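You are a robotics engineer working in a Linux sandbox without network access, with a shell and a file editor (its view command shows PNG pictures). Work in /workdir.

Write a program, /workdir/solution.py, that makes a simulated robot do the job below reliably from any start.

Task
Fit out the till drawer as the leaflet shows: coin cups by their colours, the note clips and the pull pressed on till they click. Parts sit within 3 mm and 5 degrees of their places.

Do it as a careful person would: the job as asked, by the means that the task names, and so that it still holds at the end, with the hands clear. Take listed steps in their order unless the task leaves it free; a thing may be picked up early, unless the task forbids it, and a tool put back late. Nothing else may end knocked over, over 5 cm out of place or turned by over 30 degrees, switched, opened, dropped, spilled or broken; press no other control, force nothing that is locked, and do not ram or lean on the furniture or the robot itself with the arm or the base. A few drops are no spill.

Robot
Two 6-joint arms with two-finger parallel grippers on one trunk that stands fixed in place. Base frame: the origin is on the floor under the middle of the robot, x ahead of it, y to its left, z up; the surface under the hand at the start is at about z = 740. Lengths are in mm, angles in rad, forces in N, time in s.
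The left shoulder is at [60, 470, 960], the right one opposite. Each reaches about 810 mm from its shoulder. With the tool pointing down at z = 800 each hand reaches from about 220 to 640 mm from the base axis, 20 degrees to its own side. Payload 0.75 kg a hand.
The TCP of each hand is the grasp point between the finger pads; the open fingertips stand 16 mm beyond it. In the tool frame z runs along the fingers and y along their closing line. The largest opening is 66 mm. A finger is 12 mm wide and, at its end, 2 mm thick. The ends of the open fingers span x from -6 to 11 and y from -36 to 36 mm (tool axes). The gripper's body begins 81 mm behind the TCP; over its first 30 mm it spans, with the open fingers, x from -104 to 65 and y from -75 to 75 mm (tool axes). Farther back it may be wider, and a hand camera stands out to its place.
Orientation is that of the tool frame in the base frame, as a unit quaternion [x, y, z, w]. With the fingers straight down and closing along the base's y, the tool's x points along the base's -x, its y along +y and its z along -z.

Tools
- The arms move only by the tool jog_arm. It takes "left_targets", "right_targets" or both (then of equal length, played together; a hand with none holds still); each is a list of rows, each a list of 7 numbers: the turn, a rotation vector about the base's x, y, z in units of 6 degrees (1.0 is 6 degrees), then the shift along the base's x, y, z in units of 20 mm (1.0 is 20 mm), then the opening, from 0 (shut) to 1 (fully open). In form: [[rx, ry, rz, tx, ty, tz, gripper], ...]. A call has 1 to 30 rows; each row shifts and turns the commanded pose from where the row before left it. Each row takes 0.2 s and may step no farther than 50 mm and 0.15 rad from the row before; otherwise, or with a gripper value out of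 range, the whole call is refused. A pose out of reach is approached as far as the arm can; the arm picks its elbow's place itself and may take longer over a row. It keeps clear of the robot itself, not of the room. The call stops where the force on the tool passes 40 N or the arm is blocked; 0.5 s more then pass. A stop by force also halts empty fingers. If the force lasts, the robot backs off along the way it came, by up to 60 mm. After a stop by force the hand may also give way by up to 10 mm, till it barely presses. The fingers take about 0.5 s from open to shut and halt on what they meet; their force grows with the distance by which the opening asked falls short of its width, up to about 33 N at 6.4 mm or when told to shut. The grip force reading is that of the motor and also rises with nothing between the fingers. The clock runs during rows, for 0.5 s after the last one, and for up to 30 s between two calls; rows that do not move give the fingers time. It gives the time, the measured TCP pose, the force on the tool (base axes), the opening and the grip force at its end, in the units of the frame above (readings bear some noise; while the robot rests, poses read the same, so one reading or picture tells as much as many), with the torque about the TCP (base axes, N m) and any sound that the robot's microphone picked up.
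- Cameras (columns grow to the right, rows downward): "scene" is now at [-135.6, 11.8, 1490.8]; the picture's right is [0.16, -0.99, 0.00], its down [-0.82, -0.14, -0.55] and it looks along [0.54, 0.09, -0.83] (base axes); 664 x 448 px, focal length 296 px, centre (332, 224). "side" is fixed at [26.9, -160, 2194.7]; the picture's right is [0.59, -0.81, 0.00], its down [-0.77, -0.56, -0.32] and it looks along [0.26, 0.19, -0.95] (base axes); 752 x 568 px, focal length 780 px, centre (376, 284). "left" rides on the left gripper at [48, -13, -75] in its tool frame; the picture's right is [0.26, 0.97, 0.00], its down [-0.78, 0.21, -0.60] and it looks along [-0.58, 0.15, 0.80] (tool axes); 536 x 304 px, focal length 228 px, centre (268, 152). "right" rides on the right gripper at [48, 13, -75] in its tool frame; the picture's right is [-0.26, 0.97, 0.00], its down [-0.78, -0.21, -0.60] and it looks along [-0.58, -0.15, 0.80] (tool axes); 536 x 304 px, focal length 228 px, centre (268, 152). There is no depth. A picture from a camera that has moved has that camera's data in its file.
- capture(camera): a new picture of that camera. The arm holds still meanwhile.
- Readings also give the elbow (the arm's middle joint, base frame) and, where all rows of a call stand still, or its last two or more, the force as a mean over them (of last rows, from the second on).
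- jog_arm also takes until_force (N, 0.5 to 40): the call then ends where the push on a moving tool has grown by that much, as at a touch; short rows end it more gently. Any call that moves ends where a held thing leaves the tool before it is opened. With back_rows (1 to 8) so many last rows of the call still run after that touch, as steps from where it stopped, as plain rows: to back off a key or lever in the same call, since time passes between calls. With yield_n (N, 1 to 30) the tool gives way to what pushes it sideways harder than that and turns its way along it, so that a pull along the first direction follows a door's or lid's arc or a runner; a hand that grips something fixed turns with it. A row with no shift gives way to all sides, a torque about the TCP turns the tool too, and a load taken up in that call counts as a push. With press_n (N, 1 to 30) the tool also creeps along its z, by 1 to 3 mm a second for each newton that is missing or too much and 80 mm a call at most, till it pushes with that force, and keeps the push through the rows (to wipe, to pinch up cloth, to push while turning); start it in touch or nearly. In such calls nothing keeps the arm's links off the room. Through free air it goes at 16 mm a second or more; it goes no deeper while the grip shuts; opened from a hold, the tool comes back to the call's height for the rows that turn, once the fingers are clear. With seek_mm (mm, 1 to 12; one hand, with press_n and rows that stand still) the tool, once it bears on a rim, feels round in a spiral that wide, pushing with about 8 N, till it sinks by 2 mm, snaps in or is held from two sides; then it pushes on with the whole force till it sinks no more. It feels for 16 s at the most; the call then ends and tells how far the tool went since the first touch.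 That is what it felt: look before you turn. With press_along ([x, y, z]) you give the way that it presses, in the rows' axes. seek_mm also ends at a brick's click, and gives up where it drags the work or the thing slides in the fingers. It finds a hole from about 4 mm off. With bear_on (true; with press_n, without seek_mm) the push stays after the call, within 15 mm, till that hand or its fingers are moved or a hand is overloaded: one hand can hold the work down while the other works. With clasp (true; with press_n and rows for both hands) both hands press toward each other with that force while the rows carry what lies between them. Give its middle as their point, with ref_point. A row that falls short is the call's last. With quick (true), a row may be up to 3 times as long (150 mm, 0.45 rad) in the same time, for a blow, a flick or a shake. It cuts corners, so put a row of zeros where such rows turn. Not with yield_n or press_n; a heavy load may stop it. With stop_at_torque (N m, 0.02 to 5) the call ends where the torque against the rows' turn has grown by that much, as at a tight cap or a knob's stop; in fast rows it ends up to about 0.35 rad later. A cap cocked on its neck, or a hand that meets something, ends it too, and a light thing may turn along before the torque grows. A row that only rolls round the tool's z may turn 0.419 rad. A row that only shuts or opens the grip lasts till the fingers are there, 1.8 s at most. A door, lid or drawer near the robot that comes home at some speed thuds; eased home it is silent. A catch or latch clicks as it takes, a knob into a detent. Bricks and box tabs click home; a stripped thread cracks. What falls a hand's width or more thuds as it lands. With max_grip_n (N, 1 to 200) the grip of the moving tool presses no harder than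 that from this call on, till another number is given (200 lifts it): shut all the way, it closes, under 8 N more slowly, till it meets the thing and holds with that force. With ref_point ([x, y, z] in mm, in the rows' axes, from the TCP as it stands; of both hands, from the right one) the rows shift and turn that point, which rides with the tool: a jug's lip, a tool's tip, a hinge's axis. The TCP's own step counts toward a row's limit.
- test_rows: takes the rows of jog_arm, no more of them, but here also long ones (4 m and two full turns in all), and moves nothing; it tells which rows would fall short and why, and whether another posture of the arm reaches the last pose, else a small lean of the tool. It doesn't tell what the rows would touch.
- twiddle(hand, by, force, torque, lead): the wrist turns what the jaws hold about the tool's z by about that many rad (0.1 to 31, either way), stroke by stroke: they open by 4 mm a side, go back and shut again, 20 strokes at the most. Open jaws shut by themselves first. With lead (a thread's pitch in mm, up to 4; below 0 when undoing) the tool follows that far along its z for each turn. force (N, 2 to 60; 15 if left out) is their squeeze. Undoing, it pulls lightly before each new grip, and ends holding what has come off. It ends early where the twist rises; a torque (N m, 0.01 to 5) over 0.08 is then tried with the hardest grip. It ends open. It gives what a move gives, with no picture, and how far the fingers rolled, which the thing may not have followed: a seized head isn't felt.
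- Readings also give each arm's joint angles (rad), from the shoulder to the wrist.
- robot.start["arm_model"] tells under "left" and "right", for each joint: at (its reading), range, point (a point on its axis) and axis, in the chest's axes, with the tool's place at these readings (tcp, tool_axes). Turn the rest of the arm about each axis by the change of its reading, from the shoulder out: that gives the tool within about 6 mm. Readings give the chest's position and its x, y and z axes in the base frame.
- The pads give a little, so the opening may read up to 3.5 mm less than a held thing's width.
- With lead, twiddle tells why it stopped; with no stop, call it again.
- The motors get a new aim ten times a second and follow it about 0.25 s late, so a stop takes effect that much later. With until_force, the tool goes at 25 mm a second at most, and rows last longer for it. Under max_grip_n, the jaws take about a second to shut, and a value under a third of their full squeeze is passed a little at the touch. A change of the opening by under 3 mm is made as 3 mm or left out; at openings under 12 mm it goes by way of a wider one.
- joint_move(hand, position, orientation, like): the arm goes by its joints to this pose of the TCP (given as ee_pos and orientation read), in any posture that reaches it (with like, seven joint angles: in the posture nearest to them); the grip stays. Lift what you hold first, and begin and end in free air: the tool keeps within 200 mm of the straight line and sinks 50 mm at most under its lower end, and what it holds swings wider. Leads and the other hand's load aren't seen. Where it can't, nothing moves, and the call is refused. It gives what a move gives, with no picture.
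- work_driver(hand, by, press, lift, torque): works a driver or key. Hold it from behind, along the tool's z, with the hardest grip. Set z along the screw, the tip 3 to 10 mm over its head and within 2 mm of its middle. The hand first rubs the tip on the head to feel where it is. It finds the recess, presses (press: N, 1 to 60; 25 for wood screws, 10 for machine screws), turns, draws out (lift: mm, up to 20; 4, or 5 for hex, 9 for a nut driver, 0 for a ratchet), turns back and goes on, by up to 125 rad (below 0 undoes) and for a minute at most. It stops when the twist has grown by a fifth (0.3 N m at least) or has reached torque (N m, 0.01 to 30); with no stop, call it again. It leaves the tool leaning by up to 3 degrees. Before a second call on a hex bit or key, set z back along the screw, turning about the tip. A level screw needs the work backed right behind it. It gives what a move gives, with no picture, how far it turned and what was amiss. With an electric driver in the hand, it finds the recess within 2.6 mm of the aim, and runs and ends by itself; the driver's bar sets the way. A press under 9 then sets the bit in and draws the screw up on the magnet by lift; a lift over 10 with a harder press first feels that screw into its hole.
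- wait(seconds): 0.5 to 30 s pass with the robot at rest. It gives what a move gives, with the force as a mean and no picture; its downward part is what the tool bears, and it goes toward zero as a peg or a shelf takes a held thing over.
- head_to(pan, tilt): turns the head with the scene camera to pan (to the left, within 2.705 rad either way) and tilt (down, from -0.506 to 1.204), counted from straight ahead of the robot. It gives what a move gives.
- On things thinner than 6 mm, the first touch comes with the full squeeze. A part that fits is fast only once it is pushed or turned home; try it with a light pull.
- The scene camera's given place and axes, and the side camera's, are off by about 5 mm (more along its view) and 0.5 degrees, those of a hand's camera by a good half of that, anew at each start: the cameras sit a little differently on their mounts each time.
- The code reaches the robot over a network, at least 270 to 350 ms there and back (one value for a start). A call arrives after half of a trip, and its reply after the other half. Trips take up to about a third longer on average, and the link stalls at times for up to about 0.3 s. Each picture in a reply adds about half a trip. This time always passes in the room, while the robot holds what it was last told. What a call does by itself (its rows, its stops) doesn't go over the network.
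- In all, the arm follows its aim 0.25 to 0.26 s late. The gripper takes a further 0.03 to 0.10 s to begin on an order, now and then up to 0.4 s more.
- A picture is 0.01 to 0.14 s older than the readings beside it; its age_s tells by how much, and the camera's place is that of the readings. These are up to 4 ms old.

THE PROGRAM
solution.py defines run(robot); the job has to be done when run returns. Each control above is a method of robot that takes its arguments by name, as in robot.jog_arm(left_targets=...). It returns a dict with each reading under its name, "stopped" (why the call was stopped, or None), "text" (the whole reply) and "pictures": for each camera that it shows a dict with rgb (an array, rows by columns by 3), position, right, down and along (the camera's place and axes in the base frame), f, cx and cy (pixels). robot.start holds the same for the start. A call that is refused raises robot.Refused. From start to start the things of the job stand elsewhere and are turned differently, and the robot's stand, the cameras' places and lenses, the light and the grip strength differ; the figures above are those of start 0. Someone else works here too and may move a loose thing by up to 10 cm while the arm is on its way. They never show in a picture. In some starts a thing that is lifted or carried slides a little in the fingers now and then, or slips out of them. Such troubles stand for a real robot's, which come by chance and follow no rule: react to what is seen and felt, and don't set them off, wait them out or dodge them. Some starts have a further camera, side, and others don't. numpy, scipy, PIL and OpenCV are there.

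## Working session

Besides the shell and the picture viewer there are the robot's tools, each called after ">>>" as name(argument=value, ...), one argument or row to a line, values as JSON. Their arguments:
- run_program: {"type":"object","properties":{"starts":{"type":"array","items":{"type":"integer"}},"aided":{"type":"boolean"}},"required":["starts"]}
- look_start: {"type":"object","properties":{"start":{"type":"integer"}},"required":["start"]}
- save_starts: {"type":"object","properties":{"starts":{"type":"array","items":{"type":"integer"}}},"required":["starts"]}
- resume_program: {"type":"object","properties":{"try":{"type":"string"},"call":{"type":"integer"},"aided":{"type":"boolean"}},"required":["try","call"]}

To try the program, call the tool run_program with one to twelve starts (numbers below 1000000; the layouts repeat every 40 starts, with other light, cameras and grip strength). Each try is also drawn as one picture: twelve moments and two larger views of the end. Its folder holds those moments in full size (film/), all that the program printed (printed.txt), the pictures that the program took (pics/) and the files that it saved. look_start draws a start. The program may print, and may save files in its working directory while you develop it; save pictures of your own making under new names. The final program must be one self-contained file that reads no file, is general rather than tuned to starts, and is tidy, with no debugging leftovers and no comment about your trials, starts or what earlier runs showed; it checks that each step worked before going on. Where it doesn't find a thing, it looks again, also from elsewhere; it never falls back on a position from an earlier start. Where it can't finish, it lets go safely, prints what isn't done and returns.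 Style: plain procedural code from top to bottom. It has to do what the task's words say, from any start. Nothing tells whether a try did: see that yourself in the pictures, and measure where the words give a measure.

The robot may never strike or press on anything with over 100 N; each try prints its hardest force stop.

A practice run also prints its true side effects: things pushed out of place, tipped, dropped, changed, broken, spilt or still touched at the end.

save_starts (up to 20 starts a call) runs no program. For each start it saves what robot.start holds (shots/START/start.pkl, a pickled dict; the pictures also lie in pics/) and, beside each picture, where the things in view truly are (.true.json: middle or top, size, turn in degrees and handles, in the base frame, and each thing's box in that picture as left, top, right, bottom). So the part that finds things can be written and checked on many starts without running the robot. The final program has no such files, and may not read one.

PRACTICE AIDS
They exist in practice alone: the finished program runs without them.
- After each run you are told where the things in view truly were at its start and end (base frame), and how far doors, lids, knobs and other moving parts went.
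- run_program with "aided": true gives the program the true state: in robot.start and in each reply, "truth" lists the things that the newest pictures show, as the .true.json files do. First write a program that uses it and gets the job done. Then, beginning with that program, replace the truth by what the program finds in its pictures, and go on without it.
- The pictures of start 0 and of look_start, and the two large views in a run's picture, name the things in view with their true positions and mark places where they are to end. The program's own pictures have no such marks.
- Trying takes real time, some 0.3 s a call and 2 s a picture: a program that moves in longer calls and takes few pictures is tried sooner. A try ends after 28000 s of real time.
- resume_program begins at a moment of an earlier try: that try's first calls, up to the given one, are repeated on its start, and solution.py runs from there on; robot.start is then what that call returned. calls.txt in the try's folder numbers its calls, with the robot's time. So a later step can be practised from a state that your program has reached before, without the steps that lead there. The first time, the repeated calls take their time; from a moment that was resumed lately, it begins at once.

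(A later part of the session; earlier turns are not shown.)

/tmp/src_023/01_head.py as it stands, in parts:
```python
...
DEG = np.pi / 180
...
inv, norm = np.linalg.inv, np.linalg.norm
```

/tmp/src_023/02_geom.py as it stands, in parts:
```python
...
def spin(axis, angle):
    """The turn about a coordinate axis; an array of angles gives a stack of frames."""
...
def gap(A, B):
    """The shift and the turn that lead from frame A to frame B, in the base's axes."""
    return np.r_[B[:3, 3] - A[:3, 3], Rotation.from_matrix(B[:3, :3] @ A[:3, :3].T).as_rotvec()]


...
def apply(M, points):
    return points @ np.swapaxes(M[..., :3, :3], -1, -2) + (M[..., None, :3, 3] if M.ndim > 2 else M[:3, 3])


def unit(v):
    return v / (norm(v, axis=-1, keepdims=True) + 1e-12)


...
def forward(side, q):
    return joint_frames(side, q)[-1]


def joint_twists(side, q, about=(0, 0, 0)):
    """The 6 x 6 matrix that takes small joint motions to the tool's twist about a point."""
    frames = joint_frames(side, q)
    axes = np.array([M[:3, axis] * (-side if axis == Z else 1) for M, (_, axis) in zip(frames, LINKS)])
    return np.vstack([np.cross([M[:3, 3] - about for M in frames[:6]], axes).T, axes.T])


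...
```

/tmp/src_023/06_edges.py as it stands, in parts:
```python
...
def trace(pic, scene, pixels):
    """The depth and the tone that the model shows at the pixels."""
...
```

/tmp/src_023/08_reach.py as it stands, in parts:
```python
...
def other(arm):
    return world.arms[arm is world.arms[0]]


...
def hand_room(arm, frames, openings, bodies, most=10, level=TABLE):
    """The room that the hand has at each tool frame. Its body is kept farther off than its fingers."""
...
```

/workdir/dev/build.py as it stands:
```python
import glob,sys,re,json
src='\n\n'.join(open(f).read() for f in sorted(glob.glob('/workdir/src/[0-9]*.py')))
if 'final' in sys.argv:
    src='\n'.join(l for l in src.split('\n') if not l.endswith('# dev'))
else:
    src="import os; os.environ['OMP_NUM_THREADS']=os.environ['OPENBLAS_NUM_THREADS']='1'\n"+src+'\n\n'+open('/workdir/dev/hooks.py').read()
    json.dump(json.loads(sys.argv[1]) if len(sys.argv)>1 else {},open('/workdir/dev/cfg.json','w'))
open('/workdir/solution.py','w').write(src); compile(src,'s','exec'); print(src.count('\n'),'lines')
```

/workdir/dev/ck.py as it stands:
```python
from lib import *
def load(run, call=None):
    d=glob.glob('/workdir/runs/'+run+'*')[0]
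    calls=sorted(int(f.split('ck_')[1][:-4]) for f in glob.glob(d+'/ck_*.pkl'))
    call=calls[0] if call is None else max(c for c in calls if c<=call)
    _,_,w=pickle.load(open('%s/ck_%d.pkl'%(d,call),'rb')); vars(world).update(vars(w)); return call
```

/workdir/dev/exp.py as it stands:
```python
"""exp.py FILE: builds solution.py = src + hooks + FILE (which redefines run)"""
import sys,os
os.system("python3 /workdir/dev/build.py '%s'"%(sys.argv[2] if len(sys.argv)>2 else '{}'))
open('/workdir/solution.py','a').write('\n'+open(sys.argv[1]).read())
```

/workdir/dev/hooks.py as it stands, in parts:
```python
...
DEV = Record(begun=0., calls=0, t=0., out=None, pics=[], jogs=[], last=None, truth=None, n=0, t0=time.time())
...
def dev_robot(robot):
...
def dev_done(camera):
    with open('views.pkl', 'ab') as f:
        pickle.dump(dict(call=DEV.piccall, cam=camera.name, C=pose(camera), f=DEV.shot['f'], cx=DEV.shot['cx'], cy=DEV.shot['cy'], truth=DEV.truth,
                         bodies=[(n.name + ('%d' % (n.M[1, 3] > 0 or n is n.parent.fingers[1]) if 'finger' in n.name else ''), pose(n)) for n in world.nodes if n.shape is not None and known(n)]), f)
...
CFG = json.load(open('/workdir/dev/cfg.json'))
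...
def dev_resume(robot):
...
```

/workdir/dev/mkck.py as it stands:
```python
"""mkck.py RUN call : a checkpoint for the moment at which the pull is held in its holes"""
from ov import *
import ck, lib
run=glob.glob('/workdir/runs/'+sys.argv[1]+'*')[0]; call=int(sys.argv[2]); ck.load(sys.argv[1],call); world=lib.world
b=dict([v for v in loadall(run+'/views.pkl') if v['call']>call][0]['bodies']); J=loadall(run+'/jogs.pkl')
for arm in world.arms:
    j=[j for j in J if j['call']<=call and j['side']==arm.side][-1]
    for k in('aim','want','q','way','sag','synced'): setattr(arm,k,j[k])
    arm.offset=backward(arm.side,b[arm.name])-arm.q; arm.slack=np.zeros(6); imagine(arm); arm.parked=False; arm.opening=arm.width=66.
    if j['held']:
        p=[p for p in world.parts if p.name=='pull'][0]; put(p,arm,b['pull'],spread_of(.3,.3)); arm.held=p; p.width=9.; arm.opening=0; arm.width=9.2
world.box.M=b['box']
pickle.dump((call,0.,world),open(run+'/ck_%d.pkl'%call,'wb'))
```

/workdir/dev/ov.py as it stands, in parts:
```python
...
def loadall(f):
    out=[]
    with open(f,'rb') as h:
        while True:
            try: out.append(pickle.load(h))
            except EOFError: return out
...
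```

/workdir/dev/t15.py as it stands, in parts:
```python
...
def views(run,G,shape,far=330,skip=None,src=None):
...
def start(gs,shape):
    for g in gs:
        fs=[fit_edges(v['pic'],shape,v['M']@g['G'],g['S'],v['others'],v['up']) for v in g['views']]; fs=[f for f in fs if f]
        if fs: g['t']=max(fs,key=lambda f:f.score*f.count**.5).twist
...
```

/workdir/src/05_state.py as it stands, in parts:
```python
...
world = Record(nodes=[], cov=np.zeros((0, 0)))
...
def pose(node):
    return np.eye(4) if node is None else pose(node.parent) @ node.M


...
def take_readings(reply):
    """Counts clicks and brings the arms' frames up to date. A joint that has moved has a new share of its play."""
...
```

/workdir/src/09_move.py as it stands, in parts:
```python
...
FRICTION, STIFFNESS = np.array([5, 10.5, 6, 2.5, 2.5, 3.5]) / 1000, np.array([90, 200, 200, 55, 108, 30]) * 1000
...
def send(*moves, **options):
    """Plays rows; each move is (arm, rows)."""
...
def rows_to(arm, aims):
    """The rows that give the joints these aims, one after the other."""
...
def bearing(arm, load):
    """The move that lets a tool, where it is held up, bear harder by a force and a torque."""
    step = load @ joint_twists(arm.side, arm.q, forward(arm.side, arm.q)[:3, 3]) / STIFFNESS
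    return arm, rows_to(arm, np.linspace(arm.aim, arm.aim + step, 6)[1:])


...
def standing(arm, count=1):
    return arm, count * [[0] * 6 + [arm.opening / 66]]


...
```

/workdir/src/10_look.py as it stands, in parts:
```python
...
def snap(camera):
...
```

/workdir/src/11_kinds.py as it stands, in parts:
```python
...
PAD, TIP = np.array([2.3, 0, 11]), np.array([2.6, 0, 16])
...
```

View /workdir/v/m.png

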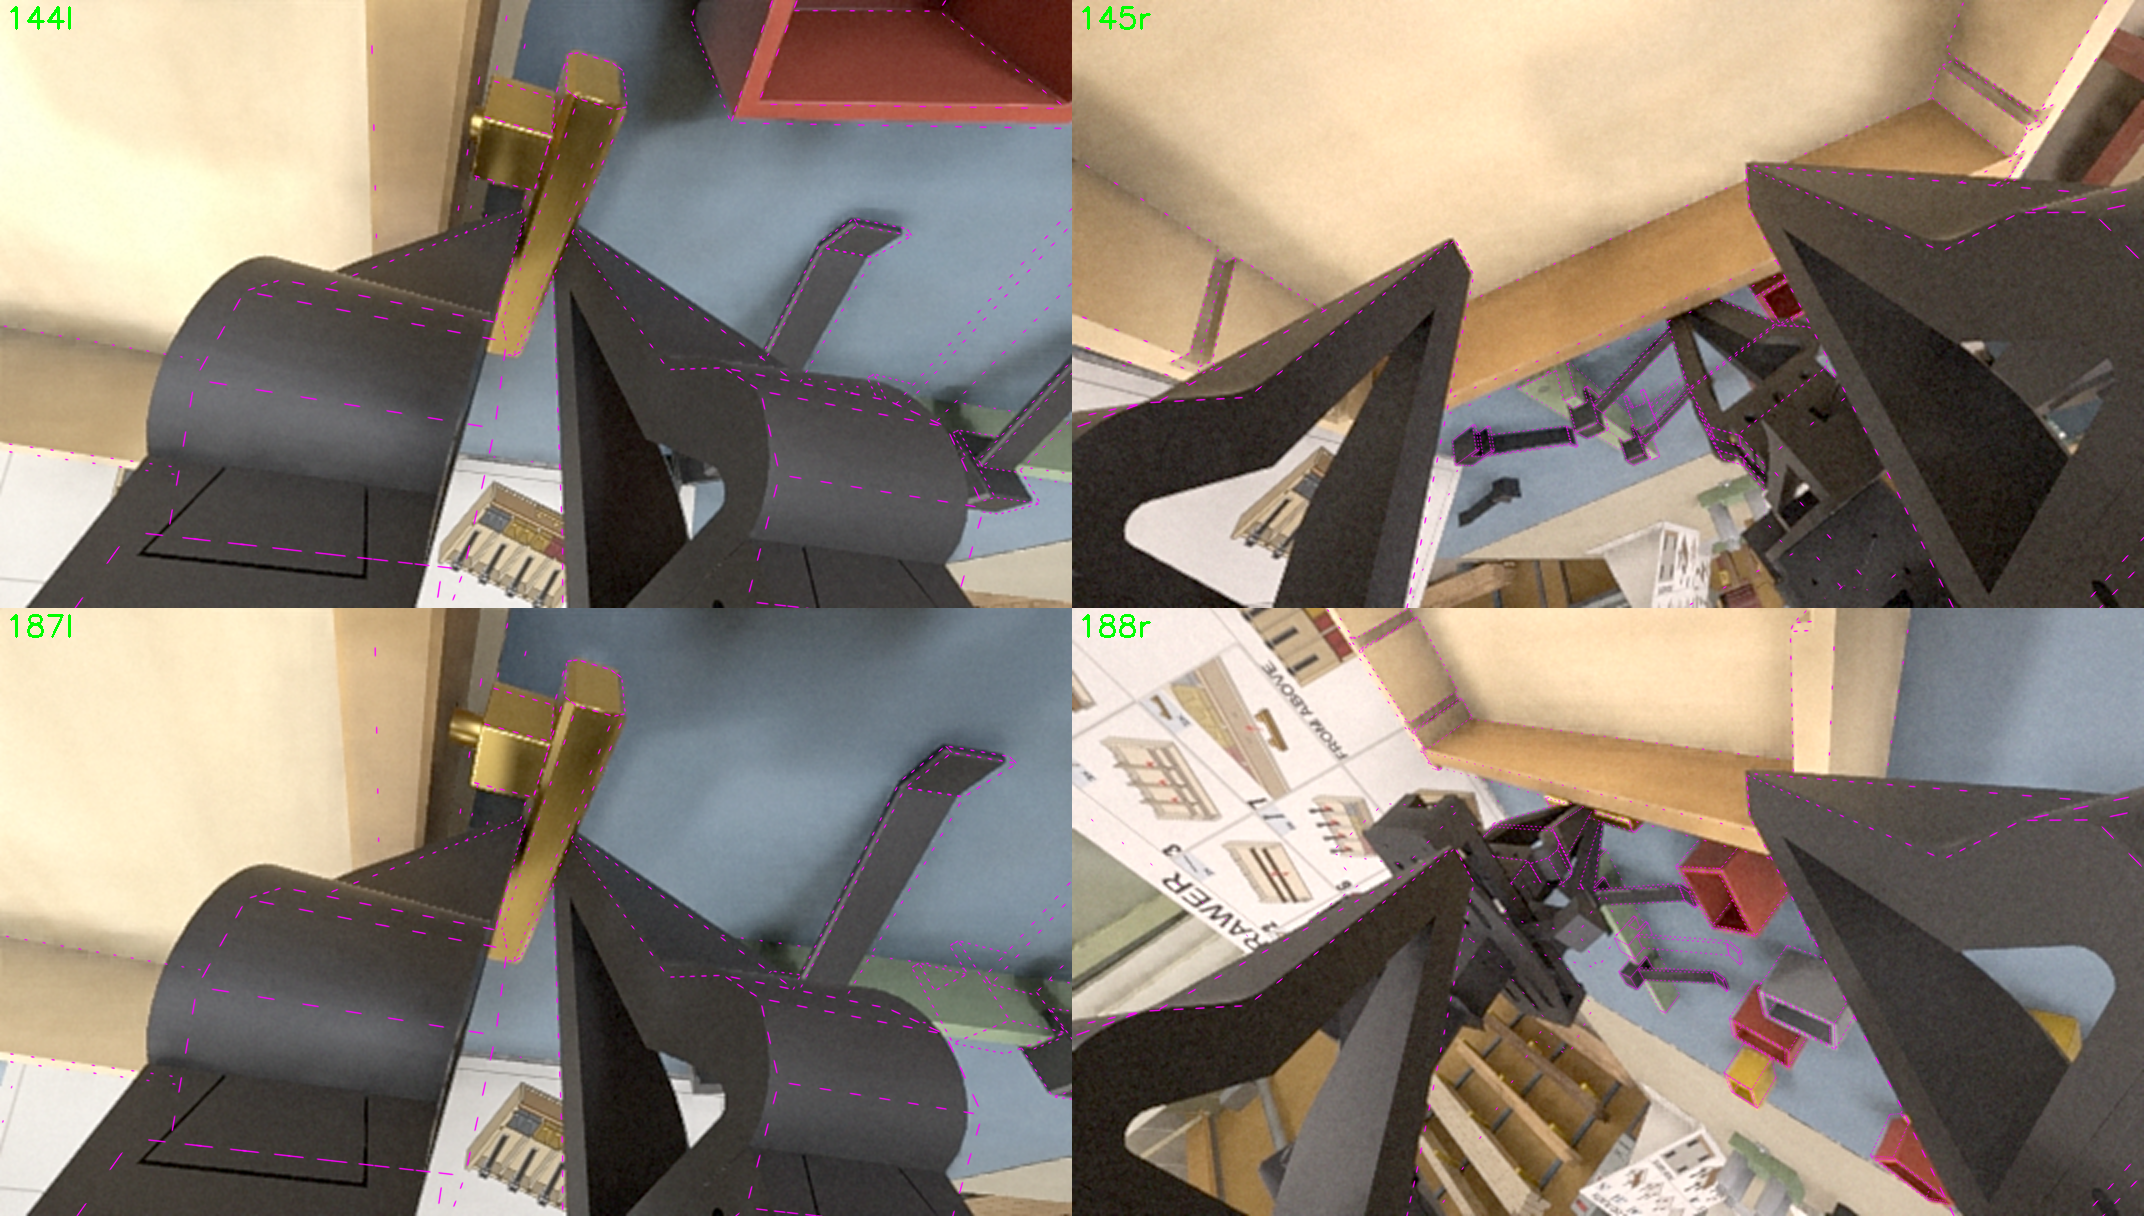

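```bash
cd /workdir/dev && python3 mkck.py 035_start98 150 && cat > e31.py <<'EOF'
def run(robot):
    robot=dev_robot(robot); dev_resume(robot); DEV.begun=robot.start['time_s']; take_readings(robot.start); DEV.c0=world.clicks
    arm=[a for a in world.arms if a.held][0]; helper=other(arm); helper.opening=0; place=world.places[18]; B=pose(world.box)[:3,:3]
    M0={a.name:a.M for a in world.arms}
    def rec(tag,pic=False):
        print(tag,world.clicks-DEV.c0,*[x for a in (arm,helper) for x in ((a.load[:3]@B).round(0),(a.load[3:]@B/10).round(0),((apply(a.M,PAD)-apply(M0[a.name],PAD))@B).round(0),(gap(M0[a.name],a.M)[3:]@B/DEG).round(1),'|')])
        if pic: snap(arm.camera); dev_done(arm.camera); print('   pic',DEV.calls,[(t['name'][-5:],t['centre'],t['yaw'],t['tilt']) for t in DEV.truth if t['name'][-4:] in('pull','ront',' box')])
    line = unit((helper.M - arm.M)[:2, 3]); print(line@B[:2,:2]); rec('start',1)
    for step in (10,4):
        send(bearing(arm, step * np.r_[line, -.15, 0, 0, 0]), bearing(helper, step * np.r_[-.9 * line, -.2, 0, 0, 0])); rec('F')
    for force in (15,20):
        send(standing(arm, 4), standing(helper, 4), press_n=force, clasp=True); rec('C',1)
    for axis in CFG['axes']:
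        d=np.zeros(7); d[3*(axis//3):3*(axis//3)+3]=B[:,axis%3]*(.5 if axis<3 else .25)
        rows=[(d*s).tolist() for s in (.5,.5,0,-.5,-.5,-.5,-.5,0,.5,.5)]
        send((arm,rows), standing(helper, 10), press_n=20, clasp=True); rec('W%d'%axis); print(DEV.last['stopped'])
        if world.clicks>DEV.c0: break
    rec('end',1)
EOF
cd .. && python3 dev/exp.py dev/e31.py '{"resume":["035_start98",150],"axes":[0,2,5,3]}'
```

```text
2430 lines
```

>>> resume_program(
  try="035_start98",
  call=150,
  aided=true,
)

```text
start 98: the program ran to its end; ended at 330 s after 12 calls; force stops 1, the hardest at 40 N; side effects: till box is still touched; till pull is still touched; till front is still touched; picture: runs/036_start98/film.png
truly, at the start (base frame, mm): till drawer box middle [457.0, -137.0, 767.0], turned 169.0 degrees; long divider middle [375.0, -381.0, 757.0], turned -6.0 degrees; long divider middle [386.0, -420.0, 757.0], turned -5.0 degrees; short divider middle [368.0, -456.0, 757.0], turned -6.0 degrees; short divider middle [364.0, -494.0, 757.0], turned -6.0 degrees; short divider middle [361.0, -532.0, 757.0], turned -6.0 degrees; oak front middle [421.0, -290.0, 763.0], turned 174.0 degrees; coin cup middle [416.0, 218.0, 760.0], turned -104.0 degrees; coin cup middle [320.0, 341.0, 760.0], turned -127.0 degrees; coin cup middle [395.0, 58.0, 760.0], turned 6.0 degrees; coin cup middle [276.0, 152.0, 760.0], turned -82.0 degrees; coin cup middle [480.0, 359.0, 760.0], turned 171.0 degrees; coin cup middle [293.0, 244.0, 760.0], turned -155.0 degrees; coin cup middle [320.0, 55.0, 760.0], turned 94.0 degrees; coin cup middle [371.0, 157.0, 760.0], turned -99.0 degrees; brass pull middle [245.0, -63.0, 748.0], turned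 -92.0 degrees
truly, at the end (base frame, mm): till drawer box middle [456.0, -126.0, 767.0], turned 166.0 degrees; long divider middle [375.0, -381.0, 757.0], turned -6.0 degrees; long divider middle [386.0, -420.0, 757.0], turned -5.0 degrees; short divider middle [368.0, -456.0, 757.0], turned -6.0 degrees; short divider middle [364.0, -494.0, 757.0], turned -6.0 degrees; short divider middle [361.0, -532.0, 757.0], turned -6.0 degrees; oak front middle [481.0, -24.0, 771.0], turned 166.0 degrees; coin cup middle [416.0, 218.0, 760.0], turned -104.0 degrees; coin cup middle [320.0, 341.0, 760.0], turned -127.0 degrees; coin cup middle [395.0, 58.0, 760.0], turned 6.0 degrees; coin cup middle [276.0, 152.0, 760.0], turned -82.0 degrees; coin cup middle [480.0, 359.0, 760.0], turned 171.0 degrees; coin cup middle [293.0, 244.0, 760.0], turned -155.0 degrees; coin cup middle [320.0, 55.0, 760.0], turned 94.0 degrees; coin cup middle [371.0, 157.0, 760.0], turned -99.0 degrees; brass pull middle [483.0, -6.0, 773.0], turned 174.0 degrees
[0.01 1.  ]
start 0 [ 7. -7.  0.] [-6. -0. -4.] [0. 0. 0.] [0. 0. 0.] | [2. 0. 7.] [-1. -2.  2.] [0. 0. 0.] [0. 0. 0.] |
   pic 151 [('r box', [429.0, -119.0, 767.0], 170.0, 0), ('front', [447.0, -16.0, 771.0], 170.0, 90), (' pull', [450.0, -1.0, 771.0], 170.0, 90)]
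F 0 [  1. -12.   4.] [-16. -20. -18.] [0. 0. 0.] [-0.1 -0.2  0.1] | [ 2. 10.  5.] [-3. 10.  1.] [0. 0. 0.] [-0.  -0.   0.1] |
F 0 [  8. -21.   4.] [ -3.  -3. -27.] [0. 0. 0.] [-0.1 -0.2 -0. ] | [ 1. 12.  6.] [ 6.  4. 13.] [-0. -0. -0.] [-0.   0.   0.1] |
C 0 [ 16. -27.   6.] [ 25.  15. -48.] [0. 0. 0.] [-0.5 -0.7  0.3] | [ 3. 18.  7.] [10. 13.  7.] [-0.  1. -0.] [ 0.2  0.  -0.2] |
   pic 155 [('r box', [429.0, -119.0, 767.0], 170.0, 0), ('front', [448.0, -16.0, 771.0], 170.0, 90), (' pull', [450.0, -2.0, 771.0], 170.0, 90)]
C 0 [  9. -25.   9.] [  9. -32. -41.] [-1.  1.  0.] [-0.7 -0.8  0.5] | [ 6. 22. 10.] [-5. 17. 15.] [-1.  2.  0.] [ 0.6 -0.3 -0.4] |
   pic 157 [('r box', [430.0, -121.0, 767.0], 169.0, 0), ('front', [449.0, -18.0, 771.0], 169.0, 90), (' pull', [452.0, -3.0, 771.0], 171.0, 89)]
W0 0 [ -2. -17.  13.] [  5. -76. -56.] [-7.  0.  1.] [-1.6 -0.4  1.3] | [ 2. 23.  8.] [  8. -14.   8.] [-6.  4. -1.] [ 1.4 -0.4 -1.3] |
None
W2 0 [-7.  6.  4.] [  8. -12. -19.] [-9. -1.  1.] [-1.6 -0.4  3.3] | [ 3.  2. -1.] [-28.  15.  -1.] [-7.  5. -1.] [ 1.9 -0.5 -1.8] |
stopped in row 4 (left hand): the force on the tool passed its limit at 40 N (the readings are from after the stop); the commanded pose is now the measured one
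W5 0 [  8. -16.   9.] [ -0. -55. -49.] [-20.  -9.   3.] [-3.3 -0.6  6.6] | [ 7. 21.  8.] [-19.  19.  22.] [-20.   4.   1.] [ 4.4 -0.6 -4. ] |
None
W3 0 [-6. -7. 11.] [  4. -66. -49.] [-22. -10.   3.] [-3.5  0.1  7.1] | [ 9. 28. 11.] [-27.   5.  21.] [-21.   4.   2.] [ 5.2 -1.  -4.5] |
None
end 0 [-6. -7. 11.] [  4. -66. -49.] [-22. -10.   3.] [-3.5  0.1  7.1] | [ 9. 28. 11.] [-27.   5.  21.] [-21.   4.   2.] [ 5.2 -1.  -4.5] |
   pic 162 [('r box', [456.0, -126.0, 767.0], 166.0, 0), ('front', [481.0, -24.0, 771.0], 166.0, 90), (' pull', [483.0, -6.0, 773.0], 174.0, 86)]
```

```bash
cd /workdir/dev && python3 - <<'EOF'
s=open('e31.py').read()
s=s[:s.index('    for force in (15,20)')]+'''    for step in CFG['pulses']:
        moves=[]
        for a,load in ((arm,np.r_[line,-.1,0,0,0]),(helper,np.r_[-.9*line,-.15,0,0,0])):
            d=step*load @ joint_twists(a.side, a.q, apply(forward(a.side, a.q),PAD)) / STIFFNESS
            moves.append((a,rows_to(a,a.aim+np.outer([.5,1,1,1,.5,0],d))))
        try: send(*moves)
        except Trouble as t: print(t)
        rec('P%d'%step); print('lag',[round(norm(gap(forward(a.side,a.q),forward(a.side,a.aim))[:3])) for a in (arm,helper)])
        if world.clicks>DEV.c0 or DEV.last['stopped']: break
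    rec('end',1)
'''
open('e32.py','w').write(s)
EOF
cd .. && python3 dev/exp.py dev/e32.py '{"resume":["035_start98",150],"pulses":[4,8,12,16,20]}'
```

```text
2430 lines
```

>>> resume_program(
  try="035_start98",
  call=150,
  aided=true,
)

```text
start 98: the program ran to its end; ended at 323 s after 7 calls; force stops 0; side effects: till box is still touched; till pull is still touched; picture: runs/037_start98/film.png
truly, at the start (base frame, mm): till drawer box middle [457.0, -137.0, 767.0], turned 169.0 degrees; long divider middle [375.0, -381.0, 757.0], turned -6.0 degrees; long divider middle [386.0, -420.0, 757.0], turned -5.0 degrees; short divider middle [368.0, -456.0, 757.0], turned -6.0 degrees; short divider middle [364.0, -494.0, 757.0], turned -6.0 degrees; short divider middle [361.0, -532.0, 757.0], turned -6.0 degrees; oak front middle [421.0, -290.0, 763.0], turned 174.0 degrees; coin cup middle [416.0, 218.0, 760.0], turned -104.0 degrees; coin cup middle [320.0, 341.0, 760.0], turned -127.0 degrees; coin cup middle [395.0, 58.0, 760.0], turned 6.0 degrees; coin cup middle [276.0, 152.0, 760.0], turned -82.0 degrees; coin cup middle [480.0, 359.0, 760.0], turned 171.0 degrees; coin cup middle [293.0, 244.0, 760.0], turned -155.0 degrees; coin cup middle [320.0, 55.0, 760.0], turned 94.0 degrees; coin cup middle [371.0, 157.0, 760.0], turned -99.0 degrees; brass pull middle [245.0, -63.0, 748.0], turned -92.0 degrees
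truly, at the end (base frame, mm): till drawer box middle [429.0, -119.0, 767.0], turned 170.0 degrees; long divider middle [375.0, -381.0, 757.0], turned -6.0 degrees; long divider middle [386.0, -420.0, 757.0], turned -5.0 degrees; short divider middle [368.0, -456.0, 757.0], turned -6.0 degrees; short divider middle [364.0, -494.0, 757.0], turned -6.0 degrees; short divider middle [361.0, -532.0, 757.0], turned -6.0 degrees; oak front middle [447.0, -16.0, 771.0], turned 170.0 degrees; coin cup middle [416.0, 218.0, 760.0], turned -104.0 degrees; coin cup middle [320.0, 341.0, 760.0], turned -127.0 degrees; coin cup middle [395.0, 58.0, 760.0], turned 6.0 degrees; coin cup middle [276.0, 152.0, 760.0], turned -82.0 degrees; coin cup middle [480.0, 359.0, 760.0], turned 171.0 degrees; coin cup middle [293.0, 244.0, 760.0], turned -155.0 degrees; coin cup middle [320.0, 55.0, 760.0], turned 94.0 degrees; coin cup middle [371.0, 157.0, 760.0], turned -99.0 degrees; brass pull middle [450.0, -2.0, 771.0], turned 170.0 degrees
[0.01 1.  ]
start 0 [ 7. -7.  0.] [-6. -0. -4.] [0. 0. 0.] [0. 0. 0.] | [2. 0. 7.] [-1. -2.  2.] [0. 0. 0.] [0. 0. 0.] |
   pic 151 [('r box', [429.0, -119.0, 767.0], 170.0, 0), ('front', [447.0, -16.0, 771.0], 170.0, 90), (' pull', [450.0, -1.0, 771.0], 170.0, 90)]
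F 0 [  1. -12.   3.] [-22. -17. -18.] [0. 0. 0.] [-0.  -0.2  0.1] | [ 1. 10.  5.] [3. 4. 1.] [0. 0. 0.] [-0.  -0.   0.1] |
F 0 [  7. -20.   4.] [ -5.  -8. -23.] [0. 0. 0.] [-0.1 -0.2 -0. ] | [ 1. 13.  7.] [ 1. -2. 10.] [0. 0. 0.] [-0.  -0.   0.1] |
P4 0 [  6. -21.   5.] [ 17.  -6. -34.] [-0.  1.  0.] [-0.  -0.1 -0. ] | [-0. 12.  8.] [29. 10. -5.] [-0.  0. -0.] [-0.1 -0.2  0.2] |
lag [60, 25]
P8 0 [  7. -20.   4.] [ 13.  -3. -32.] [-0.  1.  0.] [-0.  -0.1 -0. ] | [ 2. 14.  7.] [10.  5. 11.] [ 0.  0. -0.] [-0.1 -0.2  0.2] |
lag [60, 25]
stopped in row 4 (left hand): the arm was blocked; the commanded pose is now the measured one
P12 0 [-2.  3.  1.] [ 1. -9. -4.] [-0.  1.  0.] [ 0.2 -0.3  0. ] | [ 1.  1. -2.] [-13.  11.   4.] [0. 0. 0.] [-0.  -0.3  0.2] |
lag [15, 4]
end 0 [-2.  3.  1.] [ 1. -9. -4.] [-0.  1.  0.] [ 0.2 -0.3  0. ] | [ 1.  1. -2.] [-13.  11.   4.] [0. 0. 0.] [-0.  -0.3  0.2] |
   pic 157 [('r box', [429.0, -119.0, 767.0], 170.0, 0), ('front', [447.0, -16.0, 771.0], 170.0, 90), (' pull', [450.0, -2.0, 771.0], 170.0, 90)]
```

```bash
cd /workdir && cat src/12_plan.py src/08_reach.py; grep -n "def finger_shape" -A14 src/04_shapes.py
```

```text
# ---------------------------------------------------------------- planning a part's way into the box

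# Balls that fill the hand, as (x, y, z, radius, share of the opening).
BALLS = np.array([(x, s * y, z, r, s / 2) for s in (-1, 1) for x, y, z, r in [(2.6, 2, 10, 7), (2, 6, -4, 12), (0, 11, -24, 19), (0, 15, -52, 28)]]
                 + [(0, y, -96, 36, 0) for y in (-50, 0, 50)] + [(45, 0, -84, 28, 0), (-75, 0, -112, 42, 0), (0, 0, -160, 55, 0)])


def study(kind):
    """Works out which two grasps leave room for each other, and which ones the table allows in each way of resting."""
    grasps = kind.grasps
    centres = apply(grasps.frames, BALLS[:, :3] + (grasps.widths + 14)[:, None, None] * BALLS[:, 4:] * [0, 1, 0]).astype('f4')
    kind.apart = np.ones((len(centres), len(centres)), bool)
    for a, b in np.ndindex(len(BALLS), len(BALLS)):
        kind.apart &= cdist(centres[:, a], centres[:, b], 'sqeuclidean') > (BALLS[a, 3] + BALLS[b, 3] + 4) ** 2
    frames = [shift(z=TABLE) @ rest @ grasps.frames for rest in kind.rests]
    kind.rest_costs = np.array([np.where((hand_room(world.arms[0], M, grasps.widths + 12, []) > 1.5) & (M[:, Z, Z] < -.45),
                                         4 * (1 + M[:, Z, Z]), np.inf) for M in frames])


def goal_of(place, short=0):
    """The frame in which the part is home, or that far short of it."""
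    return pose(world.box) @ shift(*-short * place.way) @ place.M


def back_wall_grasps():
    """The grasps by which the box can be held against the pull, and their costs."""
    frames = world.box.kind.grasps.frames
    aside = np.abs(apply(frames, PAD[None])[:, 0, X])
    return frames[aside < 100], aside[aside < 100] / 25


def holding_costs(arm, *bodies):
    frames, costs = back_wall_grasps()
    return costs + stance_cost(arm, pose(world.box) @ frames, 24, bodies_on_table() + list(bodies))


def placing_costs(arm, place, frames, widths):
    """For each way round that the part may go in, and each grasp."""
    goal, bodies, holding = goal_of(place, 2.5 * place.way[Y]), bodies_on_table(), holding_costs(other(arm)).min() if place.way[Y] else 0
    return holding + np.array([stance_cost(arm, goal @ turn @ frames, widths + 4, bodies) for turn in place.kind.alike])


def direct_costs(arm, place):
    """The placing costs of the held part, as it lies in the fingers."""
    part = arm.held
    costs = placing_costs(arm, place, inv(part.M)[None] @ shift(z=-1), part.width + 1)[:, 0]
    return costs + (np.inf if part.kind.grasps.costs[grasp_of(part)] >= 2 else 0)


def onward_costs(place):
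    """For each arm and grasp: the cost of getting the part home from there, with changes of grip where they help."""
    kind, grasps = place.kind, place.kind.grasps
    firm = grasps.costs < 2
    costs = np.full((2, len(firm)), np.inf)
    costs[:, firm] = [placing_costs(arm, place, grasps.frames[firm], grasps.widths[firm]).min(0) for arm in world.arms]
    for _ in range(3):
        taking = costs + grasps.costs
        passed = np.where(kind.apart, taking[::-1, None], np.inf).min(2) + place.passing[:, None]
        lifted = (kind.rest_costs[:, None] + taking).min(2) + place.setting
        costs = np.minimum(costs, np.minimum(passed, (kind.rest_costs + lifted.min(2, keepdims=True)).min(1)))
    return costs


def best_pick(parts, onward, whim=0):
    """The part, arm, grasp and opening to begin with."""
    choices = []
    for part in parts:
        grasps, bodies = part.kind.grasps, bodies_on_table(part)
        for arm, ahead in zip(world.arms, onward):
            able = np.flatnonzero(ahead < np.inf)
            for extra, fee in [(13, 0), (5, 2)] if len(able) else []:
                costs = stance_cost(arm, pose(part) @ grasps.frames[able], np.minimum(grasps.widths[able] + extra, 66), bodies)
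                rise = apply(pose(part) @ grasps.frames[able], PAD[None])[:, 0, Z] - pose(part)[Z, 3]
                costs += (grasps.costs + ahead)[able] + fee + whim * rng.random(len(able)) - rise / 3 * (part.shape.radius > 100)
                choices.append((costs.min(), part, arm, able[costs.argmin()], extra))
    cost, *choice = min(choices, key=lambda choice: choice[0], default=[np.inf])
    dev_note('pick cost', cost, [c.name for c in choice[:2]], choice[2:])  # dev
    if cost == np.inf:
        parts[0].misses += 2 * bool(choices)
        raise Trouble('no way to take a %s and get it to its place' % parts[0].name)
    return choice


def meeting(giver, grasp, width):
    """A tool frame for the giver at which the other hand can come and take the part by the grasp; or None."""
    taker, count = other(giver), 6000
    frames = np.tile(np.eye(4), (count, 1, 1))
    frames[:, :3, :3] = Rotation.from_quat(rng.normal(size=(count, 4))).as_matrix()
    frames[:, :3, 3] = rng.uniform([260, -130, 860], [480, 130, 1030], (count, 3))
    takes, back = frames @ giver.held.M @ grasp, shift(z=-55)
    costs = sum(strain(arm, M) + strain(arm, M @ back) for arm, M in [(giver, frames), (taker, takes)]) + frames[:, Z, 3] / 100
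    found, taker.opening, was = None, min(width + 20, 66), taker.opening
    for k in cheapest(costs, 12):
        imagine(taker, parking(taker))
        if arm_room(giver, backward(giver.side, frames[k:k + 1]), 30)[0] > 25:
            imagine(giver, frames[k])
            rooms = arm_room(taker, backward(taker.side, np.array([takes[k] @ back, takes[k]])), 30)
            if rooms[0] > 8 and rooms[1] > 1.5:
                found = frames[k]
                break
    taker.opening = was
    for arm in world.arms:
        imagine(arm)
    return found


def free_spot(part, rest, holds, keep_off=()):
    """A frame at which the part can rest in the given way, with room for each hold (arm, grasp, width); or None."""
    frames = standing_at(rng.uniform([190, -650, -np.pi], [720, 650, np.pi], (5000, 3))) @ rest
    costs = sum(strain(arm, frames @ grasp) for arm, grasp, _ in holds) + norm(frames[:, :3, 3] - pose(part)[:3, 3], axis=1) / 150
    costs[over_table(frames[:, :3, 3]) < part.shape.radius + 15] = np.inf
    best, bodies = cheapest(costs, 1200), bodies_on_table(part) + list(keep_off)
    room = room_around(apply(shift(z=13) @ frames[best], part.shape.skin[::3]), bodies, 25, -np.inf).min(1, initial=25)
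    room[room_around(apply(shift(z=4) @ frames[best], part.shape.skin[::3]), bodies, 4, -np.inf).min(1, initial=4) < 3.5] = 0
    costs[best] += np.where(room > 8, (25 - room) / 3, np.inf)
    best = best[cheapest(costs[best], 50)]
    costs = costs[best] + sum(stance_cost(arm, frames[best] @ grasp, width + 13, bodies) for arm, grasp, width in holds)
    return frames[best[costs.argmin()]] if costs.min(initial=np.inf) < np.inf else None
# ---------------------------------------------------------------- room and reach

def cheapest(costs, count):
    """The indices of up to so many finite costs, the lowest first."""
    return np.argsort(costs)[:min(count, (costs < np.inf).sum())]


def limbs(arm):
    frames = joint_frames(arm.side, backward(arm.side, arm.M))
    return [(world.upper_arm, frames[1]), (world.forearm, frames[2])]


def arm_of(node):
    return node if node is None or node.side else arm_of(node.parent)


def other(arm):
    return world.arms[arm is world.arms[0]]


def bodies_on_table(*but):
    return [(node.shape, pose(node)) for node in world.nodes
            if node.shape is not None and known(node) and arm_of(node) is None and all(node is not b for b in but)]


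def bodies_of(arm):
    """The arm with its fingers and what it holds; also shifted to where it is about to go."""
    bodies = limbs(arm) + [(node.shape, pose(node)) for node in world.nodes if node.shape is not None and arm_of(node) is arm]
    return bodies + [(shape, shift(*step) @ M) for step in arm.sweep for shape, M in bodies]


def within(points, low, high):
    return ((points > low) & (points < high)).all(-1)


def room_around(points, bodies, most, level=TABLE):
    """How much room each point has from the table's top and the bodies, up to a limit."""
    flat = points.reshape(-1, 3)
    heights = flat[:, Z].copy()
    room = np.minimum(heights - level, most)
    for shape, M in bodies:
        near = np.flatnonzero(heights < apply(M, shape.corners)[..., Z].max() + most)
        local = apply(inv(M), flat[near])
        close = within(local, shape.low - most, shape.high + most)
        near, local = near[close], local[close]
        for corners, planes in zip(shape.corners, shape.planes) if len(near) else ():
            close = within(local, corners.min(0) - most, corners.max(0) + most)
            room[near[close]] = np.minimum(room[near[close]], distance(planes[None], local[close]))
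    return room.reshape(points.shape[:-1])


def hand_room(arm, frames, openings, bodies, most=10, level=TABLE):
    """The room that the hand has at each tool frame. Its body is kept farther off than its fingers."""
    rooms = []
    for k in range(0, len(frames), 60):
        half = np.broadcast_to(openings, len(frames))[k:k + 60, None, None] / 2
        points = apply(frames[k:k + 60], arm.skin + half * arm.spreads)
        rooms.append((room_around(points, bodies, most + arm.margins.max(), level) - arm.margins).min(1))
    return np.concatenate(rooms) if rooms else np.zeros(0)


def strain(arm, frames):
    """How awkward each tool frame is for the arm; infinite where it is out of reach."""
    q = backward(arm.side, frames) - arm.offset
    reach = norm(frames[..., :3, 3] - WRIST_TO_TCP * frames[..., :3, Z] - shoulder(arm.side), axis=-1)
    spare = np.minimum(q - JOINT_LOW, JOINT_HIGH - q).min(-1)
    cost = (np.maximum(reach - 545, 0) / 25) ** 2 + (np.maximum(.25 - spare, 0) / .18) ** 2 + 4 * (1 + frames[..., Z, Z])
    return np.where((spare > 0) & (reach < 591), cost + .05 * q[..., 5] ** 2, np.inf)


def stance_cost(arm, frames, openings, bodies):
    """The cost of coming down on each tool frame and standing there with the fingers that far apart."""
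    cost = np.maximum(strain(arm, frames), strain(arm, shift(z=HOVER) @ frames) - 1)
    cost[frames[:, Z, Z] > -.45] = np.inf
    able = np.flatnonzero(cost < np.inf)
    room = hand_room(arm, frames[able], np.broadcast_to(openings, len(frames))[able], bodies, 5)
    cost[able] += np.where(room > .3, (np.maximum(4 - room, 0) / 2) ** 2, np.inf)
    return cost


def arm_room(arm, path, most=25, bodies=None):
    """The room that the whole arm and what it holds have at each row of joint angles."""
    frames = joint_frames(arm.side, path.T)
    bodies = bodies or bodies_on_table() + bodies_of(other(arm))
    room = hand_room(arm, frames[-1], max(arm.opening, arm.width), bodies, most)
    carried = [(frames[1], world.upper_arm.skin), (frames[2], world.forearm.skin)]
    if arm.held:
        carried.append((frames[-1] @ arm.held.M, arm.held.shape.skin))
    points = np.concatenate([apply(M, skin) for M, skin in carried], 1)
    return np.minimum(room, room_around(points, bodies, most).min(1))


def imagine(arm, M=None):
    """Lets the arm stand at a tool frame for the sake of planning, or puts it back where it is."""
    arm.M = forward(arm.side, arm.q + arm.offset + arm.slack) if M is None else M
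79:def finger_shape(side):
80-    """In the tool frame, with the hand shut."""
81-    root = prism([(-22.4, -39.7), (18.8, -39.7), (26.5, -47), (29, -52), (27, -58), (19, -63), (-19, -63), (-25, -55)], Y, 5.6, 23)
82-    pieces = [taper((16, -2.3, 7.6, 0, 1), (-39.7, -22.4, 18.8, 5.6, 25.2)), root, block(-19, 19, 7, 25, -81, -63)]
83-    return solid([piece * [1, side, 1] for piece in pieces], 'black', 2.2)
84-
85-
86-def hand_shape(side):
87-    return solid([block(-24, 24, -75, 75, -112, -81), block(-30, 30, -32, 32, -215, -112),
88-                  block(24, 65, -15 * side - 12, -15 * side + 12, -95, -73),
89-                  prism([(-24, -100), (-66, -100), (-92, -88), (-106, -118), (-70, -140), (-24, -140)], Y, -23, 23)], 'black', 7)
```

```bash
cd /workdir/dev && cat > t55.py <<'EOF'
from ov import *
import ck, lib, re
for run in sorted(glob.glob('/workdir/runs/03[45]_*')):
    tr=open(run+'/trace.txt').read().split('\n')
    calls=[int(l.split()[0]) for l in tr if 'MARK F' in l]
    if not calls: continue
    ck.load(run.split('/')[-1],calls[0]); world=lib.world
    b=dict([v for v in loadall(run+'/views.pkl') if v['call']<calls[0]][-1]['bodies'])
    arm=min(world.arms,key=lambda a:norm(b[a.name][:3,3]-b['pull'][:3,3])); G=inv(b['pull'])@b[arm.name]
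    if G[Z,Z]>0: G=spin(Y,np.pi)@G
    room=hand_room(arm,(world.places[18].M@G)[None],9.3,[(world.places[5].kind.shape,world.places[5].M)],5,0)
    print(run[-12:],arm.name,'pad',apply(G,PAD).round(1),'lean %.0f'%(np.arcsin(G[X,Z])/DEG),'room',room.round(1),[l.split()[-1] if 'MARK' in l else '*' for l in tr if 'MARK' in l or 'snap' in l][:8])
EOF
python3 t55.py
```

```text
/034_start82 left pad [ -0.1 -10.6   6.5] lean -0 room [2.3] ['F15/6', 'F16/11', 'F25/14', '*', 'F23/18', 'E3/4', 'E3/4']
/034_start83 right pad [  0.5 -10.1   4.5] lean 3 room [0.9] ['F10/14', 'F21/5', 'F17/8', '*', 'C27/17', 'E13/14', 'E5/11']
/034_start86 right pad [ -0.4 -10.1   5. ] lean 2 room [1.4] ['F15/7', 'F21/12', 'C26/20', '*', 'C30/22', 'E9/13', 'E5/3']
/034_start95 left pad [ -0.4 -10.3   6.5] lean -16 room [1.2] ['F15/10', '*', 'F17/7', 'E7/5', 'E8/6']
/034_start96 right pad [ -1.3 -10.2   9.1] lean 1 room [2.3] ['F15/9', 'F22/10', '*', 'C29/18', 'E2/8', 'E2/2']
035_start106 right pad [  1.2 -10.1   6.3] lean 3 room [1.9] ['F17/6', '*', 'F16/14', 'E3/9']
/035_start80 left pad [ -1.1 -10.2   5.7] lean 1 room [1.5] ['F12/6', 'F16/5', 'F20/12', 'C24/9', '*', 'C26/27', 'E4/7']
/035_start84 left pad [  0.8 -10.2   8. ] lean 16 room [1.1] ['F11/-0', 'F14/8', 'C22/25', 'C24/26', '*', 'C26/28', 'E6/3']
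/035_start85 right pad [-8.1 -9.9  3.1] lean 3 room [0.3] ['F9/4', 'F-3/0', 'F8/4', 'F-2/5', 'F4/5', 'C12/11', 'C4/9', 'C-4/7']
/035_start87 right pad [  6.7 -10.    4.4] lean -2 room [0.9] ['F10/2', 'F13/3', 'F20/13', '*', 'C25/23', 'E6/4']
/035_start90 right pad [ -0.1 -10.6   5.2] lean 2 room [1.6] ['F15/12', '*', 'F17/15', 'E2/2']
/035_start98 left pad [  1.6 -10.1   4.1] lean -16 room [1.] ['F18/9', 'F18/14', 'C28/19', 'C32/23', 'C-5/1', 'C22/17', 'E9/3', 'F10/7']
/035_start99 right pad [  5.3 -10.    3.7] lean -14 room [1.1] ['F11/1', '*', 'F18/6', 'E3/6']
```

```bash
cd /workdir/dev && python3 - <<'EOF'
s=open('e31.py').read()
s=s[:s.index('    for force in (15,20)')]+'''    print(arm.width)
    send(standing(arm, 4), standing(helper, 4), press_n=15, clasp=True); rec('C',1); print(arm.width, DEV.last['left_grasp_force'])
'''
open('e33.py','w').write(s)
EOF
cd .. && python3 dev/exp.py dev/e33.py '{"resume":["035_start98",150]}'
```

```text
2430 lines
```

>>> resume_program(
  try="035_start98",
  call=150,
  aided=true,
)

```text
start 98: the program crashed; ended at 319 s after 5 calls; force stops 0; side effects: till box is still touched; till pull is still touched; till front is still touched; picture: runs/038_start98/film.png
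truly, at the start (base frame, mm): till drawer box middle [457.0, -137.0, 767.0], turned 169.0 degrees; long divider middle [375.0, -381.0, 757.0], turned -6.0 degrees; long divider middle [386.0, -420.0, 757.0], turned -5.0 degrees; short divider middle [368.0, -456.0, 757.0], turned -6.0 degrees; short divider middle [364.0, -494.0, 757.0], turned -6.0 degrees; short divider middle [361.0, -532.0, 757.0], turned -6.0 degrees; oak front middle [421.0, -290.0, 763.0], turned 174.0 degrees; coin cup middle [416.0, 218.0, 760.0], turned -104.0 degrees; coin cup middle [320.0, 341.0, 760.0], turned -127.0 degrees; coin cup middle [395.0, 58.0, 760.0], turned 6.0 degrees; coin cup middle [276.0, 152.0, 760.0], turned -82.0 degrees; coin cup middle [480.0, 359.0, 760.0], turned 171.0 degrees; coin cup middle [293.0, 244.0, 760.0], turned -155.0 degrees; coin cup middle [320.0, 55.0, 760.0], turned 94.0 degrees; coin cup middle [371.0, 157.0, 760.0], turned -99.0 degrees; brass pull middle [245.0, -63.0, 748.0], turned -92.0 degrees
truly, at the end (base frame, mm): till drawer box middle [429.0, -119.0, 767.0], turned 170.0 degrees; long divider middle [375.0, -381.0, 757.0], turned -6.0 degrees; long divider middle [386.0, -420.0, 757.0], turned -5.0 degrees; short divider middle [368.0, -456.0, 757.0], turned -6.0 degrees; short divider middle [364.0, -494.0, 757.0], turned -6.0 degrees; short divider middle [361.0, -532.0, 757.0], turned -6.0 degrees; oak front middle [448.0, -16.0, 771.0], turned 170.0 degrees; coin cup middle [416.0, 218.0, 760.0], turned -104.0 degrees; coin cup middle [320.0, 341.0, 760.0], turned -127.0 degrees; coin cup middle [395.0, 58.0, 760.0], turned 6.0 degrees; coin cup middle [276.0, 152.0, 760.0], turned -82.0 degrees; coin cup middle [480.0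, 359.0, 760.0], turned 171.0 degrees; coin cup middle [293.0, 244.0, 760.0], turned -155.0 degrees; coin cup middle [320.0, 55.0, 760.0], turned 94.0 degrees; coin cup middle [371.0, 157.0, 760.0], turned -99.0 degrees; brass pull middle [450.0, -2.0, 771.0], turned 170.0 degrees
[0.01 1.  ]
start 0 [ 7. -7.  0.] [-6. -0. -4.] [0. 0. 0.] [0. 0. 0.] | [2. 0. 7.] [-1. -2.  2.] [0. 0. 0.] [0. 0. 0.] |
   pic 151 [('r box', [429.0, -119.0, 767.0], 170.0, 0), ('front', [447.0, -16.0, 771.0], 170.0, 90), (' pull', [450.0, -1.0, 771.0], 170.0, 90)]
F 0 [  2. -13.   5.] [-14. -22. -16.] [0. 0. 0.] [-0.1 -0.2 -0. ] | [ 1. 10.  5.] [3. 4. 1.] [0. 0. 0.] [-0.  -0.   0.1] |
F 0 [  8. -21.   4.] [ -5.  -4. -23.] [0. 0. 0.] [-0.1 -0.2 -0. ] | [ 2. 12.  5.] [ 6.  9. 18.] [0. 0. 0.] [-0.  -0.   0.1] |
9.0
C 0 [ 15. -27.   6.] [ 28.  10. -42.] [0. 0. 0.] [-0.4 -0.6  0.3] | [ 3. 18.  7.] [ 7. 19. 11.] [-0.  1.  0.] [ 0.3 -0.  -0.2] |
   pic 155 [('r box', [429.0, -119.0, 767.0], 170.0, 0), ('front', [448.0, -16.0, 771.0], 170.0, 90), (' pull', [450.0, -2.0, 771.0], 170.0, 90)]
Traceback (most recent call last):
  File "solution.py", line 2443, in run
    send(standing(arm, 4), standing(helper, 4), press_n=15, clasp=True); rec('C',1); print(arm.width, DEV.last['left_grasp_force'])
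                                                                                                      ~~~~~~~~^^^^^^^^^^^^^^^^^^^^
KeyError: 'left_grasp_force'
```

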